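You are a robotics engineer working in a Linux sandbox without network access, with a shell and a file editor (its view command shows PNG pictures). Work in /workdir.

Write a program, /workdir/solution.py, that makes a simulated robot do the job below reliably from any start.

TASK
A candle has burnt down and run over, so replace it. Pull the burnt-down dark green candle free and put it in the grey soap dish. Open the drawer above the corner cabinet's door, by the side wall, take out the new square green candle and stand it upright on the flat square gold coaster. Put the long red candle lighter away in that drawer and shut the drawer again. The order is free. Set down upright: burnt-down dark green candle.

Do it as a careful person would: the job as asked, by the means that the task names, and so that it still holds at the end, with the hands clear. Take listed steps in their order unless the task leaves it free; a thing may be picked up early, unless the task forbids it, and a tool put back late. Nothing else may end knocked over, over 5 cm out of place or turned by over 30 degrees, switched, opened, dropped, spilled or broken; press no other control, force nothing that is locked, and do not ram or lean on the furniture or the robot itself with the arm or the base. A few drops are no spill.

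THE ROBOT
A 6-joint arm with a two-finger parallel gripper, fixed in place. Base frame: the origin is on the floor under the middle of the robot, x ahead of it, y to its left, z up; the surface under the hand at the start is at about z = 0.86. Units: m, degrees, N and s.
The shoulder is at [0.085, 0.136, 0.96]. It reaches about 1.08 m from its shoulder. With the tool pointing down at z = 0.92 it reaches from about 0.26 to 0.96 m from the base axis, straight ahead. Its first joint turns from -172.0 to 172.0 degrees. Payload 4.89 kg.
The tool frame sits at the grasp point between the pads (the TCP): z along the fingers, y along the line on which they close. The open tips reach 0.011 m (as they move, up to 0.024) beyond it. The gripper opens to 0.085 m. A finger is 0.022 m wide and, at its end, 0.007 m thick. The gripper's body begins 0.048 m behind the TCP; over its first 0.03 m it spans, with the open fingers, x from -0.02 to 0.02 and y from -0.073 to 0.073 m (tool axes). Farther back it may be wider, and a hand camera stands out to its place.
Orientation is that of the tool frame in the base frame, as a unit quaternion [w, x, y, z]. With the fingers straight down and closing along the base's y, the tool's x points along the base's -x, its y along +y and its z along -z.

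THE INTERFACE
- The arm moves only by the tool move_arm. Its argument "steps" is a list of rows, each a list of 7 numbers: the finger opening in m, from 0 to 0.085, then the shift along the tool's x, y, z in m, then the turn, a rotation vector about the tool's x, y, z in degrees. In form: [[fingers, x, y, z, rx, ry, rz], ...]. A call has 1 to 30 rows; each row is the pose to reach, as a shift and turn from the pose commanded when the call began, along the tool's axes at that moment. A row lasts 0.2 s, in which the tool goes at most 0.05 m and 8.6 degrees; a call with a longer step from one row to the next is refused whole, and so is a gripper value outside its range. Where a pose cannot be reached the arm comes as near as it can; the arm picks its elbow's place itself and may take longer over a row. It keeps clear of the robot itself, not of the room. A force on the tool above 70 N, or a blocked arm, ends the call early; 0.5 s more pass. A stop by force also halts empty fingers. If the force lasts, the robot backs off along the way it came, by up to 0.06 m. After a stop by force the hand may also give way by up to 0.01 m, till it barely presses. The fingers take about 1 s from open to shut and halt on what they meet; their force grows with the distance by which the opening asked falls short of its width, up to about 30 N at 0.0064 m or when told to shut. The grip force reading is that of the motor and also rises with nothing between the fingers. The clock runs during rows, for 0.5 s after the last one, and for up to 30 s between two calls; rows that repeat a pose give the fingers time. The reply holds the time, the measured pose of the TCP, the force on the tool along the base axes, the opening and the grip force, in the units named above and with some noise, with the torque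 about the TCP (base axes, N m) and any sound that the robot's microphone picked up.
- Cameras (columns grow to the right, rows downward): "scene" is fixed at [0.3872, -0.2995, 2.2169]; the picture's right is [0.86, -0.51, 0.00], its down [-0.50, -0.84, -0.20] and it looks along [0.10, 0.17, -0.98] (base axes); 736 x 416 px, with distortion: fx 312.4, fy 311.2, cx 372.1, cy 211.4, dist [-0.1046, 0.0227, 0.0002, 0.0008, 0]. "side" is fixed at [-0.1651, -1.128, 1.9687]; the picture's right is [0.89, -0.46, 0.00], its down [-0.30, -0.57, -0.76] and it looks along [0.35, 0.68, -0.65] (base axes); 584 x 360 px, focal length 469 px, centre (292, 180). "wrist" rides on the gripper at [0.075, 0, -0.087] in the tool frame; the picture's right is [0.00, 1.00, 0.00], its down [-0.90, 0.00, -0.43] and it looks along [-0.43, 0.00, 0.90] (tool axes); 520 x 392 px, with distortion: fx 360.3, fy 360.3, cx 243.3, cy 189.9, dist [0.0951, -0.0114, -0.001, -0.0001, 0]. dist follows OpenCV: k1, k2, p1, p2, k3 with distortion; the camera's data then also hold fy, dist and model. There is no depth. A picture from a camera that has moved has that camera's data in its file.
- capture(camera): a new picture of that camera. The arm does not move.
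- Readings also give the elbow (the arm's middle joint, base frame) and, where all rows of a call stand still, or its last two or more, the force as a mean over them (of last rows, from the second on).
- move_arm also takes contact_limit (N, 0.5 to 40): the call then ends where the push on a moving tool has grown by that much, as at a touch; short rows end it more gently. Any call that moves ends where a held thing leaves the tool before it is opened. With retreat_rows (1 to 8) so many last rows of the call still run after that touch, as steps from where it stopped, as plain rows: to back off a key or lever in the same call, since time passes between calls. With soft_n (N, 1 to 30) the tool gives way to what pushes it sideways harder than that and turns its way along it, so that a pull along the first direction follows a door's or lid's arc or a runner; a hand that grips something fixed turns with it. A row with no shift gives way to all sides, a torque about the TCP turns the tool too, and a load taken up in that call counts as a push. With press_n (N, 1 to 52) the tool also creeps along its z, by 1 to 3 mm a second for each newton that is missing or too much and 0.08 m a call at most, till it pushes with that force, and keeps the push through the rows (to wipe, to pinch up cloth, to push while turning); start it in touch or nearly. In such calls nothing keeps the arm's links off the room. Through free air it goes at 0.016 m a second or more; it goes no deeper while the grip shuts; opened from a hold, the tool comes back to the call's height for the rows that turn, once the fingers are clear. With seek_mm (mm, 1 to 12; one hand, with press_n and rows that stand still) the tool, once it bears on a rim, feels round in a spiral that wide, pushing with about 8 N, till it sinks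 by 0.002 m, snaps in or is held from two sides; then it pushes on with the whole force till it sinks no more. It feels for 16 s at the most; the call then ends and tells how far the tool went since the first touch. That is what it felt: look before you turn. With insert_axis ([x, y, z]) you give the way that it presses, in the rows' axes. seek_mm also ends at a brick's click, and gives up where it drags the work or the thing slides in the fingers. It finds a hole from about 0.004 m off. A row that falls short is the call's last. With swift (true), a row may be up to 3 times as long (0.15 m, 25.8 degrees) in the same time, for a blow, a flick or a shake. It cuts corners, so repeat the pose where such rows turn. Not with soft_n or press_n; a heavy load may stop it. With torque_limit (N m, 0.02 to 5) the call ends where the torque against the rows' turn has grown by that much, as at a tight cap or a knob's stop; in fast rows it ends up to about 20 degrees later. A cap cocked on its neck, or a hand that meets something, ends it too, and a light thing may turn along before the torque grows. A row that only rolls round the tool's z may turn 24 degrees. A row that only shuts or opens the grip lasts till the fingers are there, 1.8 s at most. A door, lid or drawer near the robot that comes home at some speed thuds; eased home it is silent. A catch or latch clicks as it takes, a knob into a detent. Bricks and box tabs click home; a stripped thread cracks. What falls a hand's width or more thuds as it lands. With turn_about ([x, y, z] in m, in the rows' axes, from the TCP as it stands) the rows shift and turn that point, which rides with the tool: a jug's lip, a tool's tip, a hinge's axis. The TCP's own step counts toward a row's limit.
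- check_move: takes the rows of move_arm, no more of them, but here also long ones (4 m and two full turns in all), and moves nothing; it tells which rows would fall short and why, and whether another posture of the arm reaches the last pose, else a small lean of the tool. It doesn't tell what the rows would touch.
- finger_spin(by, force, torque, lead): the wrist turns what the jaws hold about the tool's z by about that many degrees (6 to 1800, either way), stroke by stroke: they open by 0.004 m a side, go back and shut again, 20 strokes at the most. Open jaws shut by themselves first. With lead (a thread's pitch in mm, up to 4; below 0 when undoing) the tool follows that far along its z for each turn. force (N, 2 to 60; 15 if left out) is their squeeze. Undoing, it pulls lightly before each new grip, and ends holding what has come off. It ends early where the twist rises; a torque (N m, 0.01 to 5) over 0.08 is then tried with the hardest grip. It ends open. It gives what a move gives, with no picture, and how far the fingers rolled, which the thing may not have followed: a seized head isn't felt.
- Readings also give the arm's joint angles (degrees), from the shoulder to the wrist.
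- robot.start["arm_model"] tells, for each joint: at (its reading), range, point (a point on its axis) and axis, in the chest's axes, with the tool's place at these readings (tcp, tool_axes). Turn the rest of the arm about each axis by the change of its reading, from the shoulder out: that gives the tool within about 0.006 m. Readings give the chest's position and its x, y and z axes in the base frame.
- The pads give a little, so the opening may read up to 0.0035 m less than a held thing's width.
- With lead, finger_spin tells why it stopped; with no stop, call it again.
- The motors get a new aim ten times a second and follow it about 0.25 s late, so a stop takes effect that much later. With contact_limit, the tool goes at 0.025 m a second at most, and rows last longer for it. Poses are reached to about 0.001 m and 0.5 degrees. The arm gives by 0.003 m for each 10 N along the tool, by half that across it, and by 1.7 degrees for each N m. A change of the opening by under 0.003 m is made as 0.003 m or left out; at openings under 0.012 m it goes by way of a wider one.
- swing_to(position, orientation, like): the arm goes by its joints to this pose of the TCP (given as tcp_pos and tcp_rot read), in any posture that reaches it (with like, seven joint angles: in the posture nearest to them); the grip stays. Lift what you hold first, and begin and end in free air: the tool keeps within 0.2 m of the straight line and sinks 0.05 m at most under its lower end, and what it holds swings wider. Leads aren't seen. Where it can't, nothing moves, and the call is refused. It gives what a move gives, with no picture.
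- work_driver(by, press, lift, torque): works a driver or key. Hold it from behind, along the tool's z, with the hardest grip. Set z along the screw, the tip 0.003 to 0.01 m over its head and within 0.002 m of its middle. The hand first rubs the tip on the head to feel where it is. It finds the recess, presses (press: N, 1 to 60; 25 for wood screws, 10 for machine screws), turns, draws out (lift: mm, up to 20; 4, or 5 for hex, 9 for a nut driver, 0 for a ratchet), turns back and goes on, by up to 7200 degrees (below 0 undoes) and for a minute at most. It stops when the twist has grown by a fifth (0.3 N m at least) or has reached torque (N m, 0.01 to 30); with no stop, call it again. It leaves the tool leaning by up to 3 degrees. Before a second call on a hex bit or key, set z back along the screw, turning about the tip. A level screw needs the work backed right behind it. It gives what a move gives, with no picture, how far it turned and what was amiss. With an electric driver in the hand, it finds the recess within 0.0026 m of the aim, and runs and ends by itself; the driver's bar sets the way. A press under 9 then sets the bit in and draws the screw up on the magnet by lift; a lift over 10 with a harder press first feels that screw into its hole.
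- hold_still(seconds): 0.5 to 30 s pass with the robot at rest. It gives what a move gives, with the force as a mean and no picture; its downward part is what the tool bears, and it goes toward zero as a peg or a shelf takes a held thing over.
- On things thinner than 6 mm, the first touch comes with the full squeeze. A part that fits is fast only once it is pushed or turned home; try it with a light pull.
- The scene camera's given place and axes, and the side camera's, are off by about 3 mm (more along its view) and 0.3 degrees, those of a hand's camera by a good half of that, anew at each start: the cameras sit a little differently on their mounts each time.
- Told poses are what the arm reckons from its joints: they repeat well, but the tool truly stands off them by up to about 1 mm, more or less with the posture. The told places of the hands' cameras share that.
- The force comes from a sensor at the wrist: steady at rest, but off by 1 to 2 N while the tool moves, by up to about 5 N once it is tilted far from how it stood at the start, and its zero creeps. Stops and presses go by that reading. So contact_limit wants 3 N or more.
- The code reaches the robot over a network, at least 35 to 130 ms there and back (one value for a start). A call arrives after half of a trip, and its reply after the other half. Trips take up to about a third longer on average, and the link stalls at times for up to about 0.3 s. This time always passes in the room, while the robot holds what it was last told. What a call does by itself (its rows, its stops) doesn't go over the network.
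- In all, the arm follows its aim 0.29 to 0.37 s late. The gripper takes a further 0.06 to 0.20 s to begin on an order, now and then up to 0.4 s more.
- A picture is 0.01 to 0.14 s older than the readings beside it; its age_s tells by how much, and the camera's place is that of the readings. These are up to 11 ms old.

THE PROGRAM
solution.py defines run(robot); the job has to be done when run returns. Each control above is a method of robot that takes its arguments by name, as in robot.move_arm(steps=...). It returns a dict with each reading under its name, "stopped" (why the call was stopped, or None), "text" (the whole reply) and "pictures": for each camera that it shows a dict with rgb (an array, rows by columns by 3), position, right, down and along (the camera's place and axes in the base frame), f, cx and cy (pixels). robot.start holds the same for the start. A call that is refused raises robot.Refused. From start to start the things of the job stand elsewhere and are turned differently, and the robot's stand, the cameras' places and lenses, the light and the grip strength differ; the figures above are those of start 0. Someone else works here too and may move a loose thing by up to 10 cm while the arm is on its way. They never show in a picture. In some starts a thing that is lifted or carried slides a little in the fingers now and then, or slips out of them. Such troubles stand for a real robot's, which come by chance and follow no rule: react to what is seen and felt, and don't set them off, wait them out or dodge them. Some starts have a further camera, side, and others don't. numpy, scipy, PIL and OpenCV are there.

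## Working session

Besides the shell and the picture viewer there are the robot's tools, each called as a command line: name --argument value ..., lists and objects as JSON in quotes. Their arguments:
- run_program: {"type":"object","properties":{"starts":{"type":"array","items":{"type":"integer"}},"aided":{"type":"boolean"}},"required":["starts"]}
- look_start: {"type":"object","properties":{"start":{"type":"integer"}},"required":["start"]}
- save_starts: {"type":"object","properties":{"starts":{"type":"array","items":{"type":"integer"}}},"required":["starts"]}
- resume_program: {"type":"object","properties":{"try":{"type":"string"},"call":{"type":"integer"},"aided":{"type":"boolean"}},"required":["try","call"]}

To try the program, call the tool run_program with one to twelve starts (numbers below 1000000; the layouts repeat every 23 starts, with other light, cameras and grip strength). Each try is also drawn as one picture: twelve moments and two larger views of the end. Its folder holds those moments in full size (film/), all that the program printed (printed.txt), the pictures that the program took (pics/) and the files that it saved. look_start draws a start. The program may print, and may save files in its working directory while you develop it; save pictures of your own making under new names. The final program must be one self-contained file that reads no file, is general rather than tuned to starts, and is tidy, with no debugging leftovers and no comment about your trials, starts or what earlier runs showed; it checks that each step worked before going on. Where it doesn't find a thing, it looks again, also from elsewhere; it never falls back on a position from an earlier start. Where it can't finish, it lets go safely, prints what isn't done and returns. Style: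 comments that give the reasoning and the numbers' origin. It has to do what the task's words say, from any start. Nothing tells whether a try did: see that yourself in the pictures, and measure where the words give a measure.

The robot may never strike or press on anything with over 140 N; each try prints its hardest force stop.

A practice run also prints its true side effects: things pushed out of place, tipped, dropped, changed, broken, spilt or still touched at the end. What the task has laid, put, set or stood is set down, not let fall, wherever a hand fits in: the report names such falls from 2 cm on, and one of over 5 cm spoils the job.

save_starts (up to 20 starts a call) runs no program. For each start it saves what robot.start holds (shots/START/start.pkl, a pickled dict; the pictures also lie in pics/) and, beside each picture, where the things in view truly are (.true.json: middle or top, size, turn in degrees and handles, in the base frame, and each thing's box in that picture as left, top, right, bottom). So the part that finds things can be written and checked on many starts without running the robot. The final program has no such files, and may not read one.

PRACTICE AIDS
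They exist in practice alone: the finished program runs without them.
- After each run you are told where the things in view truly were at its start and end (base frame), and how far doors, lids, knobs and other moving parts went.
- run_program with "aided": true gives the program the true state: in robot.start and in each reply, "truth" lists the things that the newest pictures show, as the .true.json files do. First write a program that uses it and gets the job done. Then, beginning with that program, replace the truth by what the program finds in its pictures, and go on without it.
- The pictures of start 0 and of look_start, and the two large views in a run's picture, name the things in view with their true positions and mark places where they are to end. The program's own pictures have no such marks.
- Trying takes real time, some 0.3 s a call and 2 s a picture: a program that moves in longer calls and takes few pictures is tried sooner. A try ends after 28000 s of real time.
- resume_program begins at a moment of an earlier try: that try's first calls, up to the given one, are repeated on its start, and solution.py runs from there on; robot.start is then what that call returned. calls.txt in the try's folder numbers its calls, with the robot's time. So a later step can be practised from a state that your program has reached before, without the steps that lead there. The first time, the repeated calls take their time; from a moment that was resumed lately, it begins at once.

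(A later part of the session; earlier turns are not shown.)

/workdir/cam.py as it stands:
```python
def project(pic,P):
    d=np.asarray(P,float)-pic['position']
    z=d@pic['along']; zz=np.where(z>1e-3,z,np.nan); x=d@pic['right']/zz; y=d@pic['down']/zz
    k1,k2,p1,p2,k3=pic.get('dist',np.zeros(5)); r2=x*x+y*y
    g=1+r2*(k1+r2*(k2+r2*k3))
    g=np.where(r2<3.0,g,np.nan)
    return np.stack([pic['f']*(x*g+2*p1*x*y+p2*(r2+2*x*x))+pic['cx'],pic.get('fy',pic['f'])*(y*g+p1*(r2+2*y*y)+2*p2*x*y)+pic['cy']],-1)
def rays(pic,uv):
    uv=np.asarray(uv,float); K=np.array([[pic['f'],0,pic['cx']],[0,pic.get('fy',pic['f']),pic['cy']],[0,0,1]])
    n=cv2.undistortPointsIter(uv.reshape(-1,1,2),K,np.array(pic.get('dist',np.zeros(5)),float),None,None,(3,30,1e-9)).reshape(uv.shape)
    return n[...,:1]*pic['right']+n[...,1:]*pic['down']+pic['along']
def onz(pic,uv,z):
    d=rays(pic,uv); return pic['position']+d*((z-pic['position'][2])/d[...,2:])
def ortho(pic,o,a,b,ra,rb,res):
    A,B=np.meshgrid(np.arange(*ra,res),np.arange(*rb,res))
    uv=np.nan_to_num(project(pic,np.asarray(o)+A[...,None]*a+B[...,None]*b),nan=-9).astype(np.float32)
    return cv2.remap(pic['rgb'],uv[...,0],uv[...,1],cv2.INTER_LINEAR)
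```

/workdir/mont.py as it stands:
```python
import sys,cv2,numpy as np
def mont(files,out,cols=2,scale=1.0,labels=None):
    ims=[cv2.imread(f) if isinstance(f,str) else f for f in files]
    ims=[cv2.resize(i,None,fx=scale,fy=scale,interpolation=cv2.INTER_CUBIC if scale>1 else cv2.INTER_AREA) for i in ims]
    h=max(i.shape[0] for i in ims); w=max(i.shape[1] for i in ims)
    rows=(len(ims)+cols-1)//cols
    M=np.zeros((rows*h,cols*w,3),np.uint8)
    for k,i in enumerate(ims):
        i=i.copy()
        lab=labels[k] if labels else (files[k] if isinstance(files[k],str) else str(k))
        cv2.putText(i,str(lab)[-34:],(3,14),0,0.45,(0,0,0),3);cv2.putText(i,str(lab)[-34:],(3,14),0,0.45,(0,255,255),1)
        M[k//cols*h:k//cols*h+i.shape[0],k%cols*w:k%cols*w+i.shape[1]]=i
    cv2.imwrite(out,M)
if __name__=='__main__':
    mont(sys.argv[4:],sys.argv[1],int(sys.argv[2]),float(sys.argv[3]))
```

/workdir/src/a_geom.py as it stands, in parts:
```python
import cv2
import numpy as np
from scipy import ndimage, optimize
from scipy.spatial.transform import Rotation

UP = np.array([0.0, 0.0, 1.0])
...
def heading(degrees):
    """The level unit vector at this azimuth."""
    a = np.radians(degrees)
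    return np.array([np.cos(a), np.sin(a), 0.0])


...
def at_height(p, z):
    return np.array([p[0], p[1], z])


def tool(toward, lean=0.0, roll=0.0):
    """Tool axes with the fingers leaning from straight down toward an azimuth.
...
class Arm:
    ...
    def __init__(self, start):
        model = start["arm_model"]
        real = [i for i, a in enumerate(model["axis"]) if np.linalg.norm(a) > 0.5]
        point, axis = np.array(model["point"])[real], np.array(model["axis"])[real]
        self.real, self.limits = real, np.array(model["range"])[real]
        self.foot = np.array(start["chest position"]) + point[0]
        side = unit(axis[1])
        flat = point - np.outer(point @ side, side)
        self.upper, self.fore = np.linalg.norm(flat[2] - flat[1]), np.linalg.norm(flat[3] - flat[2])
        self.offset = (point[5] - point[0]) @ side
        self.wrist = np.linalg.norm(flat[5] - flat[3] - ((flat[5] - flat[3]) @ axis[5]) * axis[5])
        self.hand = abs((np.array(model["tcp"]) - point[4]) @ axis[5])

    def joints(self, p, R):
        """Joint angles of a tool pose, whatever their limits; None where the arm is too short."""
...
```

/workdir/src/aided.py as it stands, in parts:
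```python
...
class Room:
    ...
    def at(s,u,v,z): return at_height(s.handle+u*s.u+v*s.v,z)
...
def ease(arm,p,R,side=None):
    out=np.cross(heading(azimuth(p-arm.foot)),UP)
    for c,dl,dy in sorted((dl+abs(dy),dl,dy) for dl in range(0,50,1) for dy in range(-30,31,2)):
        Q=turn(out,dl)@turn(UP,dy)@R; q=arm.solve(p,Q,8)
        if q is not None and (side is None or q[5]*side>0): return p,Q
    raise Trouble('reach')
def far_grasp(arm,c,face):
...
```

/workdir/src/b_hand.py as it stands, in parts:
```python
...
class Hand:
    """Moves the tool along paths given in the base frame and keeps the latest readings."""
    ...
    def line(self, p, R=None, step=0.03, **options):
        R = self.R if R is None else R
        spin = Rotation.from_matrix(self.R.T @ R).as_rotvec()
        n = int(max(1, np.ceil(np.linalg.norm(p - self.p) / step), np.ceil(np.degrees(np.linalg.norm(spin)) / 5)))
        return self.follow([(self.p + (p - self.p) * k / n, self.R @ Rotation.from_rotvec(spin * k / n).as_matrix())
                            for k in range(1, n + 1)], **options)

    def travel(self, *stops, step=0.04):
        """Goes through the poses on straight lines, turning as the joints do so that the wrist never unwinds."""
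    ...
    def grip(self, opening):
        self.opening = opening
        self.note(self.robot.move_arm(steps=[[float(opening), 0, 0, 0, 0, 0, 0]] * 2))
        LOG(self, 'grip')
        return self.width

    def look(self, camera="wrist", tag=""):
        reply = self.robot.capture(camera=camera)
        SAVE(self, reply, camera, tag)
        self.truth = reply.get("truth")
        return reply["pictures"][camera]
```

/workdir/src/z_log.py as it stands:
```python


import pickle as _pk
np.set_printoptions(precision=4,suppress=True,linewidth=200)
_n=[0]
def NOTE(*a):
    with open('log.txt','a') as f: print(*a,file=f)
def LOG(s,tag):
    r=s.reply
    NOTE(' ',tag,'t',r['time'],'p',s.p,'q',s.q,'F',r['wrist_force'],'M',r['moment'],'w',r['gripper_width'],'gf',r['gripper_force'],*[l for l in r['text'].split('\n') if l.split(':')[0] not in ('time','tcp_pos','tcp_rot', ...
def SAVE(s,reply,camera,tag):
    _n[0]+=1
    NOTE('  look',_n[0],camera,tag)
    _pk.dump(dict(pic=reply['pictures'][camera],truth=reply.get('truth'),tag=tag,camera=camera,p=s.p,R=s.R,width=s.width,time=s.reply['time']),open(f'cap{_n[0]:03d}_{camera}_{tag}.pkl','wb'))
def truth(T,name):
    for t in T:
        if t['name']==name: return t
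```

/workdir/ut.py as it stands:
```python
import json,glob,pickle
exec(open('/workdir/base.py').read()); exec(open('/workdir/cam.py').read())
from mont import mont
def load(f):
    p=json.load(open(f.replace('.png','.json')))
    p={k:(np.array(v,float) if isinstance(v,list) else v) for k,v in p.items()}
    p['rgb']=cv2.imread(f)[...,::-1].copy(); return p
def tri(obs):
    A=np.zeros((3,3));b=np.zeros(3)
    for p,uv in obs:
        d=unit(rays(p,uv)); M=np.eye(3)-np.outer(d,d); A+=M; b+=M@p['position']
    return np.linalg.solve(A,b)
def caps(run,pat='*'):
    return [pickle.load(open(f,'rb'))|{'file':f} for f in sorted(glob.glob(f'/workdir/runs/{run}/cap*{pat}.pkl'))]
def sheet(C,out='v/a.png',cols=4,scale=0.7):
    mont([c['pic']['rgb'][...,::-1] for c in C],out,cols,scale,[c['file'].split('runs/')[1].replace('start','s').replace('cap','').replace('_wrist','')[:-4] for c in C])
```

```bash
cd /workdir && for r in runs/01[01]_*; do echo -n "${r##*_start} "; python3 - $r <<'E'
import sys,re
L=open(sys.argv[1]+'/log.txt').read().split('\n')
i=[k for k,l in enumerate(L) if 'stub4' in l][0]
far=[l for l in L if l.startswith('far')][0]
o=[]
for l in L[i:i+12]:
    m=re.search(r'F \[(.*?)\] M \[(.*?)\] w (\S+) gf (\S+)',l)
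    if m: o.append((eval(m[1]),eval(m[2]),float(m[3]),float(m[4])))
k=min(range(len(o)),key=lambda k:o[k][0][2])
print(far,'gf',o[0][3],'w',o[0][2],'F0',o[0][0],o[0][1][2],'| Fmax',o[k][0],'M',o[k][1],'w',o[k][2])
E
done
python3 - <<'E'
exec(open('ut.py').read())
C=caps('010_start1','stub[34]')+caps('011_start14','stub[234]')+caps('011_start14','stubheld')[:1]
sheet(C,cols=3,scale=0.9)
E
```

```text
0 far 15.0 10 gf 29.5 w 0.0621 F0 (1.6, 2.1, 0.0) -0.14 | Fmax (1.5, 3.5, -16.7) M (-0.11, -0.19, -0.42) w 0.0621
1 far 14.0 19 gf 37.1 w 0.0612 F0 (1.2, 3.3, 3.0) -0.03 | Fmax (-1.4, 3.8, -17.3) M (-0.28, 0.01, -0.2) w 0.0612
10 far 6.0 25 gf 22.2 w 0.0619 F0 (-1.0, 3.5, 0.6) 0.15 | Fmax (4.0, 5.7, -9.2) M (-0.4, 0.1, 0.16) w 0.0616
11 far 4.0 13 gf 31.5 w 0.0621 F0 (-2.4, 1.8, 2.3) 0.07 | Fmax (1.1, 3.9, -17.4) M (-0.29, 0.19, 0.35) w 0.0588
12 far 6.0 25 gf 30.3 w 0.0616 F0 (0.9, 0.2, 1.7) 0.03 | Fmax (0.4, 1.0, -12.4) M (-0.3, 0.01, 0.09) w 0.0616
2 far 10.0 15 gf 30.5 w 0.0609 F0 (-3.8, 0.7, 1.4) -0.03 | Fmax (-1.1, 3.2, -20.1) M (-0.31, -0.03, -0.13) w 0.0605
4 far 6.0 25 gf 24.0 w 0.0614 F0 (-0.8, 2.8, 2.9) 0.01 | Fmax (2.9, 4.3, -11.9) M (-0.19, 0.08, 0.09) w 0.0611
5 far 10.0 15 gf 25.8 w 0.0607 F0 (-1.8, 2.2, 2.3) 0.0 | Fmax (-1.3, 2.8, -17.5) M (-0.22, -0.15, -0.13) w 0.0605
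6 far 9.0 33 gf 31.0 w 0.0609 F0 (-1.7, 0.4, -0.8) 0.12 | Fmax (1.4, 2.5, -24.3) M (-0.21, 0.02, 0.21) w 0.0609
7 far 15.0 10 gf 24.8 w 0.0619 F0 (-0.2, 2.9, 2.5) -0.05 | Fmax (2.0, 3.7, -13.4) M (-0.1, -0.1, -0.4) w 0.0612
8 far 6.0 25 gf 28.4 w 0.0616 F0 (-0.4, 1.6, -0.4) -0.05 | Fmax (1.6, 5.6, -12.5) M (-0.4, -0.17, 0.02) w 0.0612
9 far 54.0 16 gf 28.0 w 0.0607 F0 (-2.5, 3.2, -0.2) -0.03 | Fmax (-2.9, 4.8, -20.3) M (-0.3, -0.38, 0.02) w 0.0607
13 far 6.0 25 gf 28.2 w 0.0621 F0 (3.3, 3.6, 0.8) -0.03 | Fmax (3.7, 6.0, -11.2) M (-0.42, -0.01, 0.06) w 0.0614
14 far 15.0 10 gf 27.6 w 0.0619 F0 (0.3, -0.1, 0.9) -0.05 | Fmax (0.1, 1.4, -15.3) M (-0.14, -0.13, -0.46) w 0.0609
15 far 9.0 33 gf 37.8 w 0.0608 F0 (-0.6, 3.2, 1.7) 0.08 | Fmax (2.7, 5.4, -26.1) M (-0.1, -0.14, 0.06) w 0.0605
16 far 9.0 33 gf 24.7 w 0.0608 F0 (-3.1, 1.7, 0.7) 0.03 | Fmax (1.4, 4.2, -17.0) M (-0.21, -0.12, 0.05) w 0.0608
17 far 15.0 10 gf 40.3 w 0.0619 F0 (-3.8, 1.6, 0.4) -0.07 | Fmax (-0.3, 2.5, -21.4) M (-0.19, -0.12, -0.43) w 0.0612
18 far 10.0 15 gf 31.0 w 0.0608 F0 (0.6, 2.7, 0.1) 0.0 | Fmax (-3.0, 1.7, -20.4) M (-0.24, -0.13, -0.06) w 0.0605
19 far 58.0 21 gf 38.7 w 0.0612 F0 (-1.2, 0.6, 0.3) 0.08 | Fmax (-1.3, 0.3, -18.5) M (0.17, -0.12, -0.02) w 0.0612
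20 far 7.0 10 gf 39.9 w 0.0612 F0 (0.3, 0.4, 0.5) 0.23 | Fmax (-0.8, 0.4, -20.8) M (-0.48, 0.11, 0.51) w 0.0609
21 far 7.0 10 gf 21.8 w 0.0616 F0 (4.9, 2.8, 2.3) 0.15 | Fmax (8.2, 3.9, -16.7) M (-0.02, 0.04, 0.37) w 0.0611
22 far 15.0 10 gf 38.0 w 0.0619 F0 (-1.2, 3.0, 2.1) -0.09 | Fmax (1.0, 3.1, -11.5) M (-0.1, -0.15, -0.36) w 0.0619
3 far 9.0 33 gf 27.4 w 0.0608 F0 (-0.9, -0.5, -0.7) 0.05 | Fmax (-3.2, -0.9, -18.3) M (-0.17, -0.12, 0.19) w 0.0605
```

View /workdir/v/a.png

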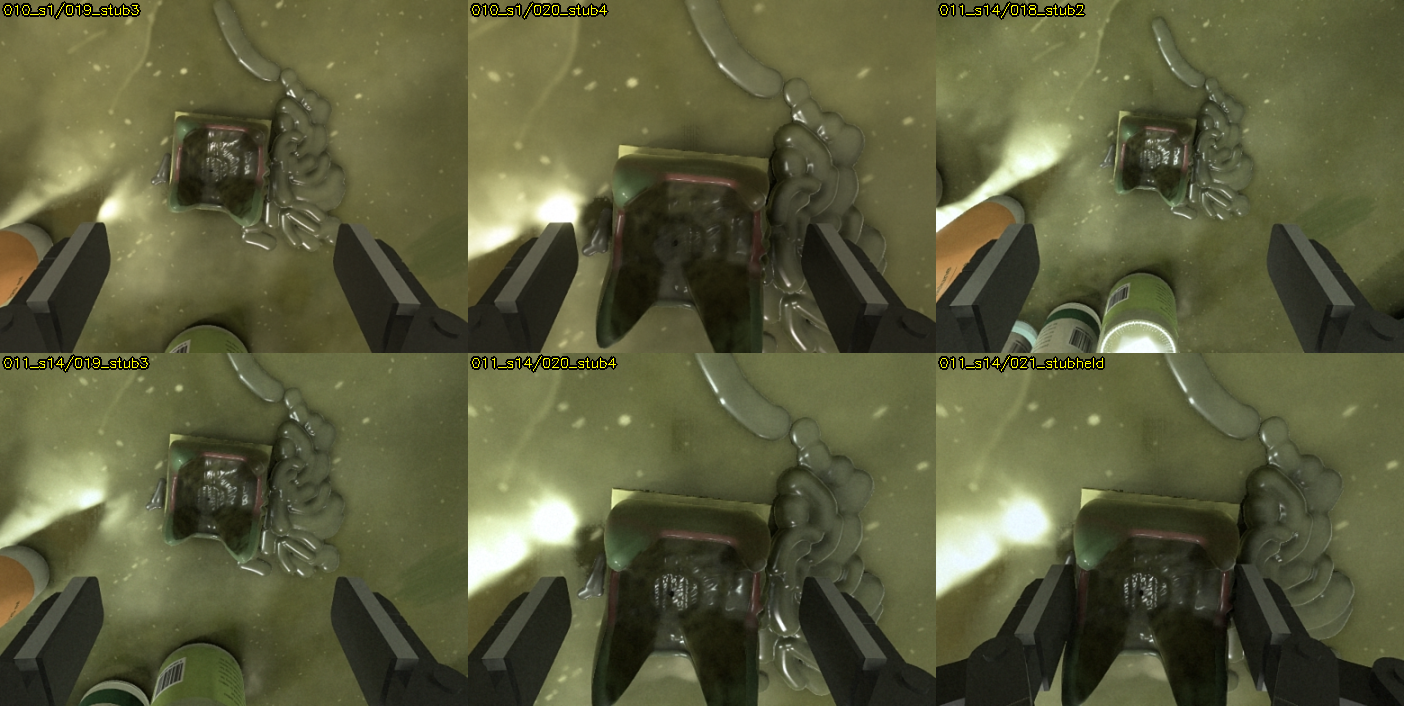

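```bash
cd /workdir && cp solution.py aided_v1.py && grep -n -B2 -A3 -i 'capture' runs/011_start14/calls.txt | sed -n 1,5p; cat runs/011_start14/calls.txt | cut -c1-110 | sed -n 40,52p; cat runs/011_start18/calls.txt | cut -c1-110 | sed -n 40,52p
```

```text
1:1 0.1 s capture
2-2 1.5 s move_arm
3:3 1.6 s capture
4-4 3.5 s move_arm
5:5 3.6 s capture
40 62.5 s move_arm
41 64.5 s move_arm
42 64.6 s capture
43 66.0 s move_arm
44 66.1 s capture
45 67.3 s move_arm
46 67.4 s capture
47 70.4 s move_arm
48 72.1 s move_arm
49 72.2 s capture
50 74.5 s move_arm
51 74.5 s capture
52 76.0 s move_arm
40 67.8 s move_arm
41 70.1 s move_arm
42 70.2 s capture
43 71.8 s move_arm
44 71.9 s capture
45 73.3 s move_arm
46 73.4 s capture
47 76.6 s move_arm
48 78.4 s move_arm
49 78.5 s capture
50 80.3 s move_arm
51 80.5 s capture
52 82.1 s move_arm
```

```bash
cd /workdir && cat > src/exp.py <<'E'
def run(robot):
    robot.start.setdefault('arm_model',_pk.load(open('/workdir/shots/18/start.pkl','rb'))['arm_model']) if 'arm_model' not in robot.start else None
    h=Hand(robot); p0=h.p.copy(); R=h.R.copy()
    for z in (0.915,0.905,0.90,0.896,0.893,0.89,0.887,0.884,0.881):
        h.line(at_height(p0,z),R,step=0.002,contact_limit=5); s=h.stopped; f=h.force
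        h.grip(0); print(z,h.p,'w',h.width,'F',f,h.force,h.reply['moment'],s and s[:30]); h.grip(0.075)
E
python3 - <<'E'
import pickle
m=pickle.load(open('/workdir/shots/18/start.pkl','rb'))['arm_model']
open('/workdir/src/z_model.py','w').write('import numpy\nfrom numpy import array\nMODEL='+repr(m)+'\n')
E
sed -i "s|robot.start.setdefault.*|robot.start.setdefault('arm_model',MODEL)|" src/exp.py; cat src/a_geom.py src/b_hand.py src/z_log.py src/z_model.py src/exp.py > solution.py; head -c 900 src/z_model.py
```

```text
import numpy
from numpy import array
MODEL={'at': [-75.37, -7.14, 0.0, 92.16, 85.09, 90.02, -75.34], 'range': [[-170.0, 170.0], [-95.0, 112.0], [0.0, 0.0], [2.0, 164.0], [-66.0, 273.0], [-170.0, 170.0], [-175.0, 175.0]], 'point': [[0.06, 0.0, 0.0], [0.1935, 0.0349, 0.0], [0.1935, 0.0349, 0.0], [0.0534, 0.0529, 0.4217], [0.1521, -0.325, 0.4557], [0.275, -0.2929, 0.4557], [0.3002, -0.3898, 0.3559]], 'axis': [[0.0, 0.0, 1.0], [0.9676, 0.2526, 0.0], [0.0, 0.0, 0.0], [0.9676, 0.2526, 0.0], [-0.9676, -0.2526, 0.0], [-0.2526, 0.9676, -0.0012], [0.0, -0.0012, -1.0]], 'slides': [False, False, False, False, False, False, False], 'tcp': [0.3002, -0.39, 0.2138], 'tool_axes': [[-1.0, 0.0005, 0.0], [0.0005, 1.0, -0.0012], [0.0, -0.0012, -1.0]]}
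```

resume_program --try "runs/011_start18" --call 47

```text
start 18: the program ran to its end; ended at 131 s after 27 calls; force stops 0; side effects: stub is still touched; picture: runs/012_start18/film.png
truly, at the start (base frame, m): burnt-down candle middle [1.009, 0.2, 0.894], turned -81.0 degrees; soap dish middle [0.522, 0.123, 0.872], turned 152.0 degrees; corner cabinet drawer middle [0.887, -0.039, 0.737], slid to 0.0 (shut 0.0, open 0.615); candle coaster middle [1.008, 0.202, 0.861], turned -81.0 degrees; candle lighter middle [0.301, 0.307, 0.87], turned -123.0 degrees
truly, at the end (base frame, m): burnt-down candle middle [1.002, 0.229, 0.894], turned -69.0 degrees; soap dish middle [0.522, 0.123, 0.872], turned 152.0 degrees; corner cabinet drawer middle [0.607, -0.319, 0.737], slid to 0.3967 (shut 0.0, open 0.615); new square candle middle [0.568, -0.513, 0.754], turned -128.0 degrees; candle coaster middle [1.008, 0.202, 0.861], turned -81.0 degrees; candle lighter middle [0.581, -0.288, 0.729], turned 135.0 degrees; corner cabinet drawer inside top [0.657, -0.269, 0.72], turned -45.0 degrees; wax lump middle [0.968, 0.163, 0.862], turned -81.0 degrees; wax slab middle [1.023, 0.143, 0.865], turned -81.0 degrees; wax run middle [1.089, 0.204, 0.862], turned -81.0 degrees; bath oil bottle middle [0.869, 0.176, 0.919], turned -80.0 degrees; face wash tube middle [0.92, 0.314, 0.935], turned 164.0 degrees; tube cap middle [0.92, 0.314, 0.87], turned 164.0 degrees; hand soap bottle middle [0.828, 0.231, 0.924], turned -72.0 degrees; travel toothbrush middle [0.94, 0.375, 0.926], turned -84.0 degrees; toothbrush middle [0.935, 0.371, 0.959], turned -157.0 degrees
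truly, parts that move: corner cabinet drawer slides from 0 (shut) to 615 (open) mm: 0 at the start, 0 to 396.7 on the way, 396.7 at the end; corner cabinet door turns from 0 (shut) to 108 (open) degrees: 0 at the start, 0 to 0 on the way, 0 at the end; spray bottle trigger turns from 0 (shut) to 20 (open) degrees: -0 at the start, -0 to -0 on the way, -0 at the end; top vanity drawer slides from 0 (shut) to 615 (open) mm: 0 at the start, 0 to 0 on the way, 0 at the end; second vanity drawer slides from 0 (shut) to 615 (open) mm: 0 at the start, 0 to 0 on the way, 0 at the end; soap pump slides from 0 (shut) to 9 (open) mm: -0 at the start, -0 to -0 on the way, -0 at the end
0.915 [1.0063 0.1899 0.9188] w 0.0 F [-0.5 -0.4  0.5] [-0.7 -0.2 -0.3] [0.0, -0.12, 0.0] None
0.905 [1.0036 0.1993 0.9095] w 0.0175 F [-0.5  0.   0.5] [-0.8  0.3  7.4] [0.01, -0.05, 0.0] None
0.9 [1.0034 0.1995 0.9096] w 0.022 F [-0.2 -0.2  1.5] [-0.4  0.2  6. ] [0.02, -0.04, -0.02] stopped in row 3: the force on
0.896 [1.0039 0.1994 0.9059] w 0.0279 F [-0.1  0.   1.7] [-0.5  0.   0.4] [-0.05, -0.05, 0.01] stopped in row 4: the force on
0.893 [1.0038 0.1992 0.9069] w 0.0244 F [-0.5 -0.2  0.6] [-0.2  0.3  2.8] [-0.11, -0.05, -0.01] stopped in row 4: the force on
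0.89 [1.0039 0.1999 0.9018] w 0.0308 F [-0.1  0.1  0.9] [0.  0.7 5.9] [0.15, -0.13, 0.04] stopped in row 8: the force on
0.887 [1.004  0.1997 0.9021] w 0.0293 F [0.  0.1 1.4] [-1.2 -0.8  6.8] [-0.01, -0.11, 0.02] stopped in row 4: the force on
0.884 [1.0043 0.1993 0.9022] w 0.0289 F [-0.8  0.8  1.1] [0.1 1.1 8.8] [0.09, -0.11, 0.02] stopped in row 4: the force on
0.881 [1.004  0.1995 0.9019] w 0.0293 F [-0.7  0.2  0.8] [-1.2  0.9  7.9] [0.0, -0.05, 0.01] stopped in row 3: the force on
```

```bash
cd /workdir && sed -i 's/for z in (.*/for z in (0.881,0.884,0.887,0.89,0.893,0.896,0.90,0.904):/' src/exp.py && cat src/a_geom.py src/b_hand.py src/z_log.py src/z_model.py src/exp.py > solution.py
```

```text
(no output)
```

resume_program --try "runs/011_start18" --call 47

```text
start 18: the program ran to its end; ended at 125 s after 24 calls; force stops 0; side effects: none; picture: runs/013_start18/film.png
truly, at the start (base frame, m): burnt-down candle middle [1.009, 0.2, 0.894], turned -81.0 degrees; soap dish middle [0.522, 0.123, 0.872], turned 152.0 degrees; corner cabinet drawer middle [0.887, -0.039, 0.737], slid to 0.0 (shut 0.0, open 0.615); candle coaster middle [1.008, 0.202, 0.861], turned -81.0 degrees; candle lighter middle [0.301, 0.307, 0.87], turned -123.0 degrees
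truly, at the end (base frame, m): burnt-down candle middle [1.009, 0.2, 0.894], turned -81.0 degrees; soap dish middle [0.522, 0.123, 0.872], turned 152.0 degrees; corner cabinet drawer middle [0.607, -0.319, 0.737], slid to 0.3967 (shut 0.0, open 0.615); new square candle middle [0.568, -0.513, 0.754], turned -128.0 degrees; candle coaster middle [1.008, 0.202, 0.861], turned -81.0 degrees; candle lighter middle [0.581, -0.288, 0.729], turned 135.0 degrees; corner cabinet drawer inside top [0.657, -0.269, 0.72], turned -45.0 degrees; wax drip middle [0.995, 0.239, 0.861], turned -81.0 degrees; wax lump middle [0.968, 0.163, 0.862], turned -81.0 degrees; wax slab middle [1.023, 0.143, 0.865], turned -81.0 degrees; wax run middle [1.089, 0.204, 0.862], turned -81.0 degrees; bath oil bottle middle [0.869, 0.176, 0.919], turned -80.0 degrees; face wash tube middle [0.92, 0.314, 0.935], turned 164.0 degrees; tube cap middle [0.92, 0.314, 0.87], turned 164.0 degrees; hand soap bottle middle [0.828, 0.231, 0.924], turned -72.0 degrees; travel toothbrush middle [0.94, 0.375, 0.926], turned -84.0 degrees
truly, parts that move: corner cabinet drawer slides from 0 (shut) to 615 (open) mm: 0 at the start, 0 to 396.7 on the way, 396.7 at the end
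0.881 [1.0037 0.1993 0.888 ] w 0.0612 F [-0.7  0.   0.6] [-5.8  0.3 11.1] [-0.16, -0.09, -0.02] None
0.884 [1.0038 0.1992 0.8883] w 0.0612 F [-0.4  1.2  2.2] [-0.4  2.9  5.2] [-0.15, -0.27, -0.01] stopped in row 3: the force on
0.887 [1.0033 0.1993 0.8879] w 0.0612 F [-0.2  1.2  3.6] [-1.4  2.5  8.2] [0.01, 0.03, -0.01] None
0.89 [1.0048 0.1994 0.8882] w 0.0612 F [-0.9  0.4  1.2] [-2.   2.8  6.1] [-0.11, -0.04, -0.04] None
0.893 [1.0044 0.1997 0.8905] w 0.0608 F [-1.2  0.   0.4] [-0.5  4.2  1.4] [0.11, -0.14, 0.03] None
0.896 [1.0031 0.1998 0.8968] w 0.0595 F [-0.8  0.2 -0.1] [-5.6  5.5  3.7] [0.04, 0.16, -0.04] None
0.9 [1.0046 0.1995 0.9001] w 0.058 F [-0.4  0.1  0. ] [-4.7  6.7  3.3] [0.1, 0.03, -0.04] None
0.904 [1.0043 0.2005 0.9051] w 0.0543 F [-0.6  0.2 -0.1] [-3.3 11.3  4.3] [0.09, -0.05, -0.04] None
```

```bash
cd /workdir && cat > src/exp.py <<'E'
def run(robot):
    robot.start.setdefault('arm_model',MODEL)
    h=Hand(robot); p0=h.p.copy(); R=h.R.copy(); c=np.array([0.938,0.271,0.888])
    def pull(tag):
        z0=h.p[2]; w0=h.width; out=[]
        for k in range(14):
            h.line(h.p+0.002*UP,step=0.001); out.append(f"{(h.p[2]-z0)*1e3:.1f}/{h.force[2]:.0f}/{h.width*1e3:.1f}/{h.reply['moment'][2]:.2f}")
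            if h.width<w0-0.002 or h.p[2]>z0+0.008: break
        print(tag,z0,w0,h.reply['gripper_force'],' '.join(out))
        return h.width>w0-0.002
    for tag,a,lean,fw in (('lean2',15,2,0.0),('lean10',15,10,-0.004),('lean20',15,20,-0.007)):
        R=tool(a,lean,180); h.opening=0.07
        h.line(c+fw*heading(a)+0.012*UP,R,step=0.005); h.line(c+fw*heading(a)-0.01*UP,R,step=0.0015,contact_limit=4); print(h.p,h.force,h.q)
        h.grip(0); print(h.p,h.force)
        if pull(tag): break
        h.grip(0.08)
E
cat src/a_geom.py src/b_hand.py src/z_log.py src/z_model.py src/exp.py > solution.py
```

```text
(no output)
```

resume_program --try "runs/011_start14" --call 47

```text
start 14: the program ran to its end; ended at 101 s after 18 calls; force stops 0; side effects: stub is still touched; picture: runs/014_start14/film.png
truly, at the start (base frame, m): burnt-down candle middle [0.938, 0.271, 0.894], turned -81.0 degrees; soap dish middle [0.506, 0.033, 0.872], turned 25.0 degrees; corner cabinet drawer middle [0.817, 0.032, 0.737], slid to 0.0 (shut 0.0, open 0.615); candle coaster middle [0.938, 0.273, 0.861], turned -81.0 degrees; candle lighter middle [0.342, 0.304, 0.87], turned -84.0 degrees; vanity light switch middle [0.661, -0.519, 1.175], turned to 25.0 degrees (shut -25.0, open 25.0)
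truly, at the end (base frame, m): burnt-down candle middle [0.941, 0.27, 0.903], turned -78.0 degrees; soap dish middle [0.506, 0.033, 0.872], turned 25.0 degrees; corner cabinet drawer middle [0.535, -0.25, 0.737], slid to 0.3982 (shut 0.0, open 0.615); new square candle middle [0.527, -0.409, 0.754], turned 144.0 degrees; candle coaster middle [0.938, 0.273, 0.861], turned -81.0 degrees; candle lighter middle [0.508, -0.22, 0.729], turned 135.0 degrees; corner cabinet drawer inside top [0.585, -0.199, 0.72], turned -45.0 degrees; wax drip middle [0.925, 0.309, 0.861], turned -81.0 degrees; wax slab middle [0.953, 0.214, 0.865], turned -81.0 degrees; wax lump middle [0.897, 0.234, 0.862], turned -81.0 degrees; wax run middle [1.018, 0.274, 0.862], turned -81.0 degrees; bath oil bottle middle [0.799, 0.247, 0.919], turned -80.0 degrees; tube cap middle [0.849, 0.385, 0.87], turned 164.0 degrees; face wash tube middle [0.849, 0.385, 0.935], turned 164.0 degrees; bath oil cap middle [0.799, 0.247, 0.975], turned -80.0 degrees; hand soap bottle middle [0.757, 0.301, 0.924], turned -72.0 degrees
truly, parts that move: corner cabinet drawer slides from 0 (shut) to 615 (open) mm: 0 at the start, 0 to 398.2 on the way, 398.2 at the end; vanity light switch turns from -25 (shut) to 25 (open) degrees: 25 at the start, 25 to 25 on the way, 25 at the end; corner cabinet door turns from 0 (shut) to 108 (open) degrees: 0 at the start, 0 to 0 on the way, 0 at the end; lighter button slides from 0 (shut) to 5 (open) mm: -0 at the start, -0 to -0 on the way, -0 at the end; top vanity drawer slides from 0 (shut) to 615 (open) mm: 0 at the start, 0 to 0 on the way, 0 at the end; soap pump slides from 0 (shut) to 9 (open) mm: -0 at the start, -0 to -0 on the way, -0 at the end; second vanity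 drawer slides from 0 (shut) to 615 (open) mm: 0 at the start, 0 to 0 on the way, 0 at the end
[0.938  0.2714 0.8843] [0.3 0.4 2.3] [  8.7  77.1   2.9  82.1  89.8 174. ]
[0.9376 0.2715 0.8867] [-1.  -0.9  6.3]
lean2 0.8867 0.0629 27.3 0.1/3/62.6/-0.25 0.1/-1/62.6/-0.29 0.1/-6/62.6/-0.30 0.2/-11/62.6/-0.32 7.9/3/59.8/-0.04
[0.935  0.2698 0.8846] [0.8 0.1 2.7] [  8.5  62.3  35.4 107.7  89.  173.6]
[0.9349 0.2704 0.8869] [-1.6  1.   4.4]
lean10 0.8869 0.0619 26.3 0.1/3/61.9/-0.05 0.4/0/61.5/-0.07 3.5/0/61.5/-0.03 5.3/0/61.5/-0.01 7.8/0/61.5/-0.03 9.5/0/61.5/-0.01
```

```bash
cd /workdir && grep -n 'stub4' runs/011_start17/log.txt; sed -n 60,72p runs/011_start17/calls.txt; cat > src/exp.py <<'E'
def run(robot):
    robot.start.setdefault('arm_model',MODEL)
    h=Hand(robot); p0=h.p.copy(); R=h.R.copy(); c=np.array([0.938,0.270,0.888])
    def pull(tag):
        z0=h.p[2]; w0=h.width; out=[]
        for k in range(34):
            h.line(h.p+0.001*UP,step=0.001); m=h.reply['moment']; out.append(f"{(h.p[2]-z0)*1e3:.1f}/{h.force[2]:.1f}/{h.width*1e3:.1f}")
            if h.width<w0-0.002 or h.p[2]>z0+0.005: break
            last=(h.force,m)
        print(tag,z0,w0,h.reply['gripper_force'],' '.join(out),last)
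        return h.width>w0-0.002
    for tag,a,lean,fw in (('lean10',15,10,FW),):
        R=tool(a,lean,180); h.opening=0.075
        h.line(c+fw*heading(9)+0.012*UP,R,step=0.005); h.line(c+fw*heading(9)-0.01*UP,R,step=0.0015,contact_limit=4); print(h.p,h.force,h.q)
        h.grip(0); print(h.p,h.force)
        if pull(tag): break
        h.grip(0.08)
FW=-0.004
E
cat src/a_geom.py src/b_hand.py src/z_log.py src/z_model.py src/exp.py > solution.py; grep -c . runs/011_start17/calls.txt; awk '/look|move|grip/{n++; if($0~/stub4/) print n}' runs/011_start17/log.txt
```

```text
84:  look 28 wrist stub4
60 81.7 s move_arm
61 81.8 s capture
62 83.0 s move_arm
63 83.1 s capture
64 86.1 s move_arm
65 87.7 s move_arm
66 87.7 s capture
67 89.4 s move_arm
68 89.4 s capture
69 90.9 s move_arm
70 92.3 s move_arm
71 93.7 s move_arm
72 95.2 s move_arm
135
66
```

resume_program --try "runs/011_start17" --call 64

```text
start 17: the program ran to its end; ended at 104 s after 13 calls; force stops 0; side effects: stub is still touched; picture: runs/015_start17/film.png
truly, at the start (base frame, m): burnt-down candle middle [0.938, 0.27, 0.894], turned -81.0 degrees; soap dish middle [0.557, -0.049, 0.872], turned 129.0 degrees; corner cabinet drawer middle [0.817, 0.032, 0.737], slid to 0.0 (shut 0.0, open 0.615); candle coaster middle [0.938, 0.272, 0.861], turned -81.0 degrees; candle lighter middle [0.332, 0.423, 0.87], turned 179.0 degrees; small dish middle [0.707, 0.148, 0.875], turned -45.0 degrees; plastic scraper middle [0.586, 0.254, 0.867], turned -41.0 degrees; bath oil cap middle [0.799, 0.246, 0.975], turned -80.0 degrees; soap pump middle [0.755, 0.3, 1.003], slid to -0.0 (shut 0.0, open 0.009); bath oil bottle middle [0.799, 0.246, 0.919], turned -80.0 degrees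; mouthwash cap middle [0.732, 0.35, 0.97], turned -85.0 degrees; hand soap bottle middle [0.757, 0.301, 0.924], turned -72.0 degrees; hair dryer middle [0.923, 0.019, 0.883], turned -45.0 degrees; mouthwash bottle middle [0.732, 0.35, 0.918], turned -85.0 degrees
truly, at the end (base frame, m): burnt-down candle middle [0.941, 0.269, 0.899], turned -79.0 degrees; soap dish middle [0.557, -0.049, 0.872], turned 129.0 degrees; corner cabinet drawer middle [0.535, -0.25, 0.737], slid to 0.3982 (shut 0.0, open 0.615); new square candle middle [0.55, -0.484, 0.754], turned -122.0 degrees; candle coaster middle [0.938, 0.272, 0.861], turned -81.0 degrees; candle lighter middle [0.508, -0.218, 0.729], turned -45.0 degrees; corner cabinet drawer inside top [0.585, -0.2, 0.72], turned -45.0 degrees; wax drip middle [0.925, 0.309, 0.861], turned -81.0 degrees; wax slab middle [0.953, 0.213, 0.865], turned -81.0 degrees; wax run middle [1.018, 0.274, 0.862], turned -81.0 degrees; bath oil bottle middle [0.799, 0.246, 0.919], turned -80.0 degrees; tube cap middle [0.85, 0.384, 0.87], turned 164.0 degrees; face wash tube middle [0.85, 0.384, 0.935], turned 164.0 degrees; bath oil cap middle [0.799, 0.246, 0.975], turned -80.0 degrees; hand soap bottle middle [0.757, 0.301, 0.924], turned -72.0 degrees; travel toothbrush middle [0.869, 0.445, 0.926], turned -84.0 degrees
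truly, parts that move: corner cabinet drawer slides from 0 (shut) to 615 (open) mm: 0 at the start, 0 to 398.2 on the way, 398.2 at the end; soap pump slides from 0 (shut) to 9 (open) mm: -0 at the start, -0 to -0 on the way, -0 at the end; corner cabinet door turns from 0 (shut) to 108 (open) degrees: 0 at the start, 0 to 0 on the way, 0 at the end; lighter button slides from 0 (shut) to 5 (open) mm: -0 at the start, -0 to -0 on the way, -0 at the end; spray bottle trigger turns from 0 (shut) to 20 (open) degrees: -0 at the start, -0 to -0 on the way, -0 at the end; top vanity drawer slides from 0 (shut) to 615 (open) mm: 0 at the start, 0 to 0 on the way, 0 at the end; second vanity drawer slides from 0 (shut) to 615 (open) mm: 0 at the start, 0 to 0 on the way, 0 at the end
[0.9344 0.2687 0.8826] [0.4 0.1 1.2] [  8.5  62.4  35.4 107.5  89.4 173.9]
[0.934  0.2689 0.8863] [-1.6  0.9  6.4]
lean10 0.8863 0.0626 37.4 0.1/4.6/62.6 0.2/3.5/62.6 0.5/2.2/62.6 0.8/1.2/61.9 1.0/0.3/61.9 1.7/-1.1/61.5 2.7/-0.8/61.5 4.1/-0.3/61.5 4.9/0.0/61.5 5.6/-0.5/61.5 (array([-0.6, -0.1,  0. ]), [0.01, -0.05, -0.01])
```

```bash
cd /workdir && sed -i 's/^FW=.*/FW=-0.02/' solution.py
```

```text
(no output)
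```

resume_program --try "runs/011_start17" --call 64

```text
start 17: the program ran to its end; ended at 103 s after 12 calls; force stops 0; side effects: stub is still touched; picture: runs/016_start17/film.png
truly, at the start (base frame, m): burnt-down candle middle [0.938, 0.27, 0.894], turned -81.0 degrees; soap dish middle [0.557, -0.049, 0.872], turned 129.0 degrees; corner cabinet drawer middle [0.817, 0.032, 0.737], slid to 0.0 (shut 0.0, open 0.615); candle coaster middle [0.938, 0.272, 0.861], turned -81.0 degrees; candle lighter middle [0.332, 0.423, 0.87], turned 179.0 degrees; small dish middle [0.707, 0.148, 0.875], turned -45.0 degrees; plastic scraper middle [0.586, 0.254, 0.867], turned -41.0 degrees; bath oil cap middle [0.799, 0.246, 0.975], turned -80.0 degrees; soap pump middle [0.755, 0.3, 1.003], slid to -0.0 (shut 0.0, open 0.009); bath oil bottle middle [0.799, 0.246, 0.919], turned -80.0 degrees; mouthwash cap middle [0.732, 0.35, 0.97], turned -85.0 degrees; hand soap bottle middle [0.757, 0.301, 0.924], turned -72.0 degrees; hair dryer middle [0.923, 0.019, 0.883], turned -45.0 degrees; mouthwash bottle middle [0.732, 0.35, 0.918], turned -85.0 degrees
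truly, at the end (base frame, m): burnt-down candle middle [0.939, 0.27, 0.9], turned -81.0 degrees; soap dish middle [0.557, -0.049, 0.872], turned 129.0 degrees; corner cabinet drawer middle [0.535, -0.25, 0.737], slid to 0.3982 (shut 0.0, open 0.615); new square candle middle [0.55, -0.484, 0.754], turned -122.0 degrees; candle coaster middle [0.938, 0.272, 0.861], turned -81.0 degrees; candle lighter middle [0.508, -0.218, 0.729], turned -45.0 degrees; corner cabinet drawer inside top [0.585, -0.2, 0.72], turned -45.0 degrees; wax drip middle [0.925, 0.309, 0.861], turned -81.0 degrees; wax slab middle [0.953, 0.213, 0.865], turned -81.0 degrees; wax run middle [1.018, 0.274, 0.862], turned -81.0 degrees; bath oil bottle middle [0.799, 0.246, 0.919], turned -80.0 degrees; tube cap middle [0.85, 0.384, 0.87], turned 164.0 degrees; face wash tube middle [0.85, 0.384, 0.935], turned 164.0 degrees; bath oil cap middle [0.799, 0.246, 0.975], turned -80.0 degrees; hand soap bottle middle [0.757, 0.301, 0.924], turned -72.0 degrees; travel toothbrush middle [0.869, 0.445, 0.926], turned -84.0 degrees
truly, parts that move: corner cabinet drawer slides from 0 (shut) to 615 (open) mm: 0 at the start, 0 to 398.2 on the way, 398.2 at the end; soap pump slides from 0 (shut) to 9 (open) mm: -0 at the start, -0 to -0 on the way, -0 at the end
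[0.918  0.267  0.8819] [-0.5  0.5  1. ] [  8.5  58.7  42.7 111.4  89.2 173.9]
[0.9183 0.2663 0.8847] [-1.1 -0.1  4.5]
lean10 0.8847 0.0619 40.0 0.1/3.0/61.9 0.1/2.4/61.9 0.1/0.1/61.9 0.2/-2.4/61.9 0.3/-5.3/61.9 0.5/-8.2/61.9 0.5/-11.2/61.9 0.4/-13.9/61.9 7.2/-0.9/61.9 (array([ -2.2,   0.2, -13.9]), [-0.4, 0.03, -0.12])
```

```bash
cd /workdir && for r in runs/007_start*  runs/006_start*; do echo "== $r"; cat $r/printed.txt $r/log.txt 2>/dev/null | grep -n -i -E 'w 0\.0(5|6)[0-9]+ gf [1-9][0-9]' | sed -E 's/q \[[^]]*\]//' | cut -c1-200 | head -9; done
```

```text
== runs/007_start0
8:grip t 17.7 p [0.9326 0.2712 0.8901]  F [-0.1, -0.2, 0.5] M [0.05, 0.05, -0.03] w 0.0624 gf 29.5 stop None mean force: [0.03, 0.08, 0.58]
9:move t 18.7 p [0.9326 0.2712 0.8901]  F [-2.5, 0.7, -3.0] M [0.02, 0.04, -0.08] w 0.0624 gf 29.2 stop None
10:move t 19.6 p [0.9325 0.2712 0.8903]  F [-1.5, -0.4, -8.7] M [-0.08, 0.0, -0.16] w 0.0621 gf 29.4 stop None
11:move t 20.6 p [0.9327 0.2712 0.891 ]  F [-3.7, 0.4, -12.4] M [-0.11, 0.01, -0.35] w 0.0621 gf 28.2 stop None
12:move t 21.6 p [0.9326 0.2713 0.8911]  F [-2.6, -0.4, -16.0] M [-0.21, -0.04, -0.36] w 0.0615 gf 28.0 stop None
13:move t 22.5 p [0.9335 0.2707 0.9018]  F [0.1, 0.3, -1.2] M [-0.01, 0.06, -0.02] w 0.0612 gf 27.0 stop None
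14:move t 23.5 p [0.9328 0.2701 0.9018]  F [0.1, -0.1, -1.1] M [0.03, 0.02, 0.03] w 0.0612 gf 27.2 stop None
15:move t 24.4 p [0.9327 0.27   0.9039]  F [0.4, 0.1, -1.0] M [0.0, 0.09, 0.02] w 0.0612 gf 27.4 stop None
16:move t 25.4 p [0.9328 0.2702 0.9057]  F [0.5, -0.1, -1.0] M [0.04, 0.08, 0.02] w 0.0612 gf 27.1 stop None
== runs/007_start14
7:grip t 15.2 p [0.9327 0.2708 0.891 ]  F [-1.7, 1.7, 2.5] M [0.07, 0.06, -0.05] w 0.0619 gf 27.1 stop None mean force: [-0.8, 1.11, 1.64]
8:move t 16.1 p [0.9325 0.2711 0.8913]  F [-1.5, 1.7, 1.3] M [0.19, 0.13, -0.2] w 0.0619 gf 27.0 stop None
9:move t 17.0 p [0.9322 0.2715 0.8919]  F [-0.5, 1.3, 1.9] M [0.28, 0.09, -0.39] w 0.0615 gf 25.6 stop None
10:move t 17.9 p [0.9322 0.272  0.8926]  F [-0.1, 1.9, 2.5] M [0.23, 0.16, -0.37] w 0.0615 gf 25.1 stop None
11:move t 18.7 p [0.9321 0.2723 0.8931]  F [-0.1, 2.1, 1.8] M [0.24, 0.05, -0.38] w 0.0612 gf 25.2 stop None
12:move t 19.6 p [0.9319 0.2729 0.8935]  F [-2.0, 0.0, 2.5] M [0.43, 0.29, -0.47] w 0.0612 gf 25.0 stop None
13:move t 20.5 p [0.9321 0.2737 0.8942]  F [-2.9, -1.0, 3.4] M [0.15, 0.07, -0.23] w 0.0609 gf 25.3 stop None
14:move t 21.4 p [0.9321 0.2745 0.8956]  F [-4.0, -0.8, 3.1] M [-0.18, -0.09, -0.18] w 0.0605 gf 23.2 stop None
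15:move t 22.9 p [0.9316 0.276  0.8964]  F [-1.8, 2.5, 3.0] M [-0.29, -0.13, -0.32] w 0.0592 gf 24.9 stop None
== runs/007_start17
7:grip t 14.8 p [0.9325 0.2696 0.8909]  F [-0.8, 3.1, 1.7] M [0.01, -0.02, -0.03] w 0.0619 gf 41.0 stop None mean force: [-0.83, 1.65, 1.0]
8:move t 15.7 p [0.9325 0.2697 0.8909]  F [-0.4, 0.9, 0.1] M [0.02, -0.04, -0.02] w 0.0619 gf 41.0 stop None
9:move t 16.5 p [0.9325 0.2697 0.8909]  F [-0.1, -2.8, -0.2] M [0.02, -0.04, -0.02] w 0.0619 gf 41.1 stop None
10:move t 17.3 p [0.9327 0.2697 0.891 ]  F [0.5, -4.8, -1.6] M [0.01, -0.05, -0.12] w 0.0619 gf 39.8 stop None
11:move t 18.2 p [0.9327 0.2697 0.891 ]  F [0.1, -6.9, -1.9] M [0.0, -0.05, -0.13] w 0.0619 gf 39.8 stop None
12:move t 19.0 p [0.9327 0.2698 0.891 ]  F [0.6, -9.1, -3.4] M [0.0, -0.03, -0.13] w 0.0619 gf 39.7 stop None
13:move t 19.8 p [0.9327 0.2698 0.891 ]  F [0.7, -11.4, -3.4] M [0.02, -0.02, -0.13] w 0.0615 gf 39.2 stop None
14:move t 20.7 p [0.9327 0.2698 0.8911]  F [1.1, -13.5, -4.8] M [-0.04, 0.0, -0.14] w 0.0615 gf 40.3 stop None
15:move t 21.5 p [0.9327 0.2699 0.8911]  F [1.2, -15.6, -4.5] M [-0.05, -0.01, -0.14] w 0.0615 gf 39.4 stop None
== runs/007_start3
8:grip t 18.2 p [1.0033 0.4111 0.8901]  F [0.2, -0.2, -0.4] M [0.01, -0.07, 0.07] w 0.0608 gf 27.3 stop None mean force: [0.08, -0.29, -0.37]
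9:move t 19.2 p [1.0033 0.4111 0.8902]  F [-0.6, -0.4, -4.8] M [0.0, -0.09, 0.09] w 0.0608 gf 27.5 stop None
10:move t 20.2 p [1.0034 0.4112 0.8903]  F [-2.8, -1.0, -10.0] M [-0.04, -0.11, 0.12] w 0.0608 gf 27.0 stop None
11:move t 21.3 p [1.0034 0.4112 0.8904]  F [-2.7, -0.9, -13.0] M [-0.1, -0.07, 0.15] w 0.0608 gf 26.9 stop None
12:move t 22.3 p [1.0035 0.4112 0.8904]  F [-2.7, -0.8, -15.1] M [-0.12, -0.09, 0.17] w 0.0605 gf 27.1 stop None
13:move t 23.3 p [1.0035 0.4113 0.8906]  F [-2.8, -0.7, -19.5] M [-0.23, -0.06, 0.21] w 0.0605 gf 26.4 stop None
14:move t 24.3 p [1.0035 0.4115 0.8908]  F [-2.6, -0.2, -24.8] M [-0.36, -0.02, 0.22] w 0.0605 gf 26.3 stop None
15:move t 26.2 p [1.003  0.4112 0.9028]  F [-0.5, -0.1, -0.8] M [-0.01, -0.06, -0.02] w 0.0605 gf 26.3 stop None
16:move t 28.1 p [1.0039 0.4114 0.9064]  F [-0.1, -0.5, -0.6] M [0.04, -0.03, 0.02] w 0.0605 gf 26.4 stop None
== runs/007_start7
8:grip t 16.5 p [0.9327 0.2714 0.8908]  F [0.0, 3.4, 3.0] M [-0.01, 0.07, -0.1] w 0.0619 gf 24.4 stop None mean force: [-0.21, 2.53, 2.4]
9:move t 17.4 p [0.9326 0.2714 0.8908]  F [0.0, 4.1, 3.0] M [-0.05, 0.06, -0.8] w 0.0619 gf 24.3 stop None
10:move t 18.3 p [0.9331 0.2715 0.8909]  F [0.8, 4.6, 2.3] M [-0.07, -0.03, -0.84] w 0.0624 gf 24.8 stop None
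11:move t 19.2 p [0.9334 0.2717 0.8908]  F [3.8, 6.4, 1.8] M [-0.21, -0.06, -0.94] w 0.0629 gf 24.5 stop None
12:move t 20.1 p [0.9339 0.2718 0.8907]  F [5.4, 5.3, 1.8] M [0.05, -0.06, -0.99] w 0.0629 gf 25.4 stop None
13:move t 21.0 p [0.9348 0.2719 0.8907]  F [6.4, 6.0, 1.6] M [-0.15, -0.16, -1.1] w 0.0631 gf 24.9 stop None
14:move t 21.9 p [0.9352 0.272  0.8907]  F [9.5, 7.4, 1.7] M [0.07, -0.08, -1.21] w 0.0631 gf 25.0 stop None
15:move t 22.7 p [0.9356 0.2722 0.8904]  F [8.4, 7.1, 1.0] M [-0.02, -0.17, -1.27] w 0.0641 gf 25.0 stop None
16:move t 23.6 p [0.9358 0.2724 0.8904]  F [12.8, 7.0, 1.3] M [0.18, -0.15, -1.45] w 0.0643 gf 25.0 stop None
== runs/006_start0
6:grip t 16.9 p [0.9329 0.2712 0.891 ]  F [-0.8, 3.0, 1.9] M [-0.01, 0.04, -0.07] w 0.0624 gf 29.5 stop None mean force: [-0.47, 1.75, 1.23]
7:move t 17.9 p [0.9327 0.2712 0.8911]  F [4.7, 4.8, -4.4] M [-0.05, -0.14, -0.25] w 0.0624 gf 28.6 stop None
8:move t 18.9 p [0.9322 0.2711 0.8914]  F [13.7, 7.7, -11.0] M [-0.14, -0.37, -0.6] w 0.0621 gf 27.8 stop None
9:move t 19.8 p [0.9304 0.2706 0.8952]  F [12.5, 9.4, -12.0] M [0.01, -0.33, -0.71] w 0.0612 gf 26.7 stop None
10:move t 21.5 p [0.9255 0.2682 0.9067]  F [-0.3, 3.5, 0.9] M [0.09, 0.1, -0.01] w 0.0567 gf 28.5 stop None
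11:move t 22.5 p [0.9237 0.2668 0.9096]  F [0.7, 0.5, -1.0] M [-0.04, 0.14, 0.0] w 0.0567 gf 28.4 stop None
12:move t 23.4 p [0.9221 0.2667 0.9137]  F [0.4, 0.0, -1.1] M [0.02, 0.08, 0.01] w 0.0567 gf 28.6 stop None
13:move t 24.9 p [0.9038 0.2616 0.9908]  F [0.4, -0.3, -0.9] M [0.07, 0.11, 0.0] w 0.0567 gf 28.1 stop None
== runs/006_start3
```

```bash
cd /workdir && python3 - <<'E'
s=open('src/aided.py').read()
head=s[:s.index('def run(robot):')]
open('src/aided_head.py','w').write(head)
E
cat > src/exp.py <<'E'
def run(robot):
    h=Hand(robot); arm=h.arm; h.look('scene','start')
    t=truth(robot.start['truth'],'burnt-down candle'); face=t['yaw']+90; az=face+36
    room=Room(at_height(t['centre'],0.756)+0.0834*heading(az-90)-0.5671*heading(az),az)
    def spot(lean): return at_height(t['centre'],0.866+0.019*np.cos(np.radians(lean))+0.011*np.sin(np.radians(lean)))-(0.018+0.012*np.sin(np.radians(lean)))*heading(face)
    ga,lean=far_grasp(arm,spot(20),face); c=spot(lean); R=tool(ga,lean,180); side=np.sign(arm.joints(c,R)[5])
    def over(p): return ease(arm,p,R,side)
    gate=room.at(-0.07,0.3,1.05)
    h.travel(over(gate),over(c+0.12*UP)); h.opening=0.08
    h.line(c+0.04*UP,R); h.line(c,R,contact_limit=6); s=h.stopped; h.grip(0)
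    z0=h.p[2]; w0=h.width; out=[]; gf=h.reply['gripper_force']; f0=h.force
    for k in range(20):
        h.line(h.p+0.002*UP,step=0.001); out.append(f"{(h.p[2]-z0)*1e3:.0f}/{h.force[2]:.0f}/{h.width*1e3:.1f}")
        if h.width<w0-0.002 or h.p[2]>z0+0.008: break
    h.line(*over(h.p+0.03*UP),step=0.005); h.look('wrist','held'); t=truth(h.truth,'burnt-down candle')
    print('RES skew',ga-face,'lean',lean,bool(s),f'dz {(z0-c[2])*1e3:.1f} w0 {w0*1e3:.1f} gf {gf}',f0,' '.join(out),'| w',h.width,'tilt',t['tilt'],'z',t['centre'][2])
E
cat src/a_geom.py src/b_hand.py src/z_log.py src/aided_head.py src/exp.py > solution.py
```

```text
(no output)
```

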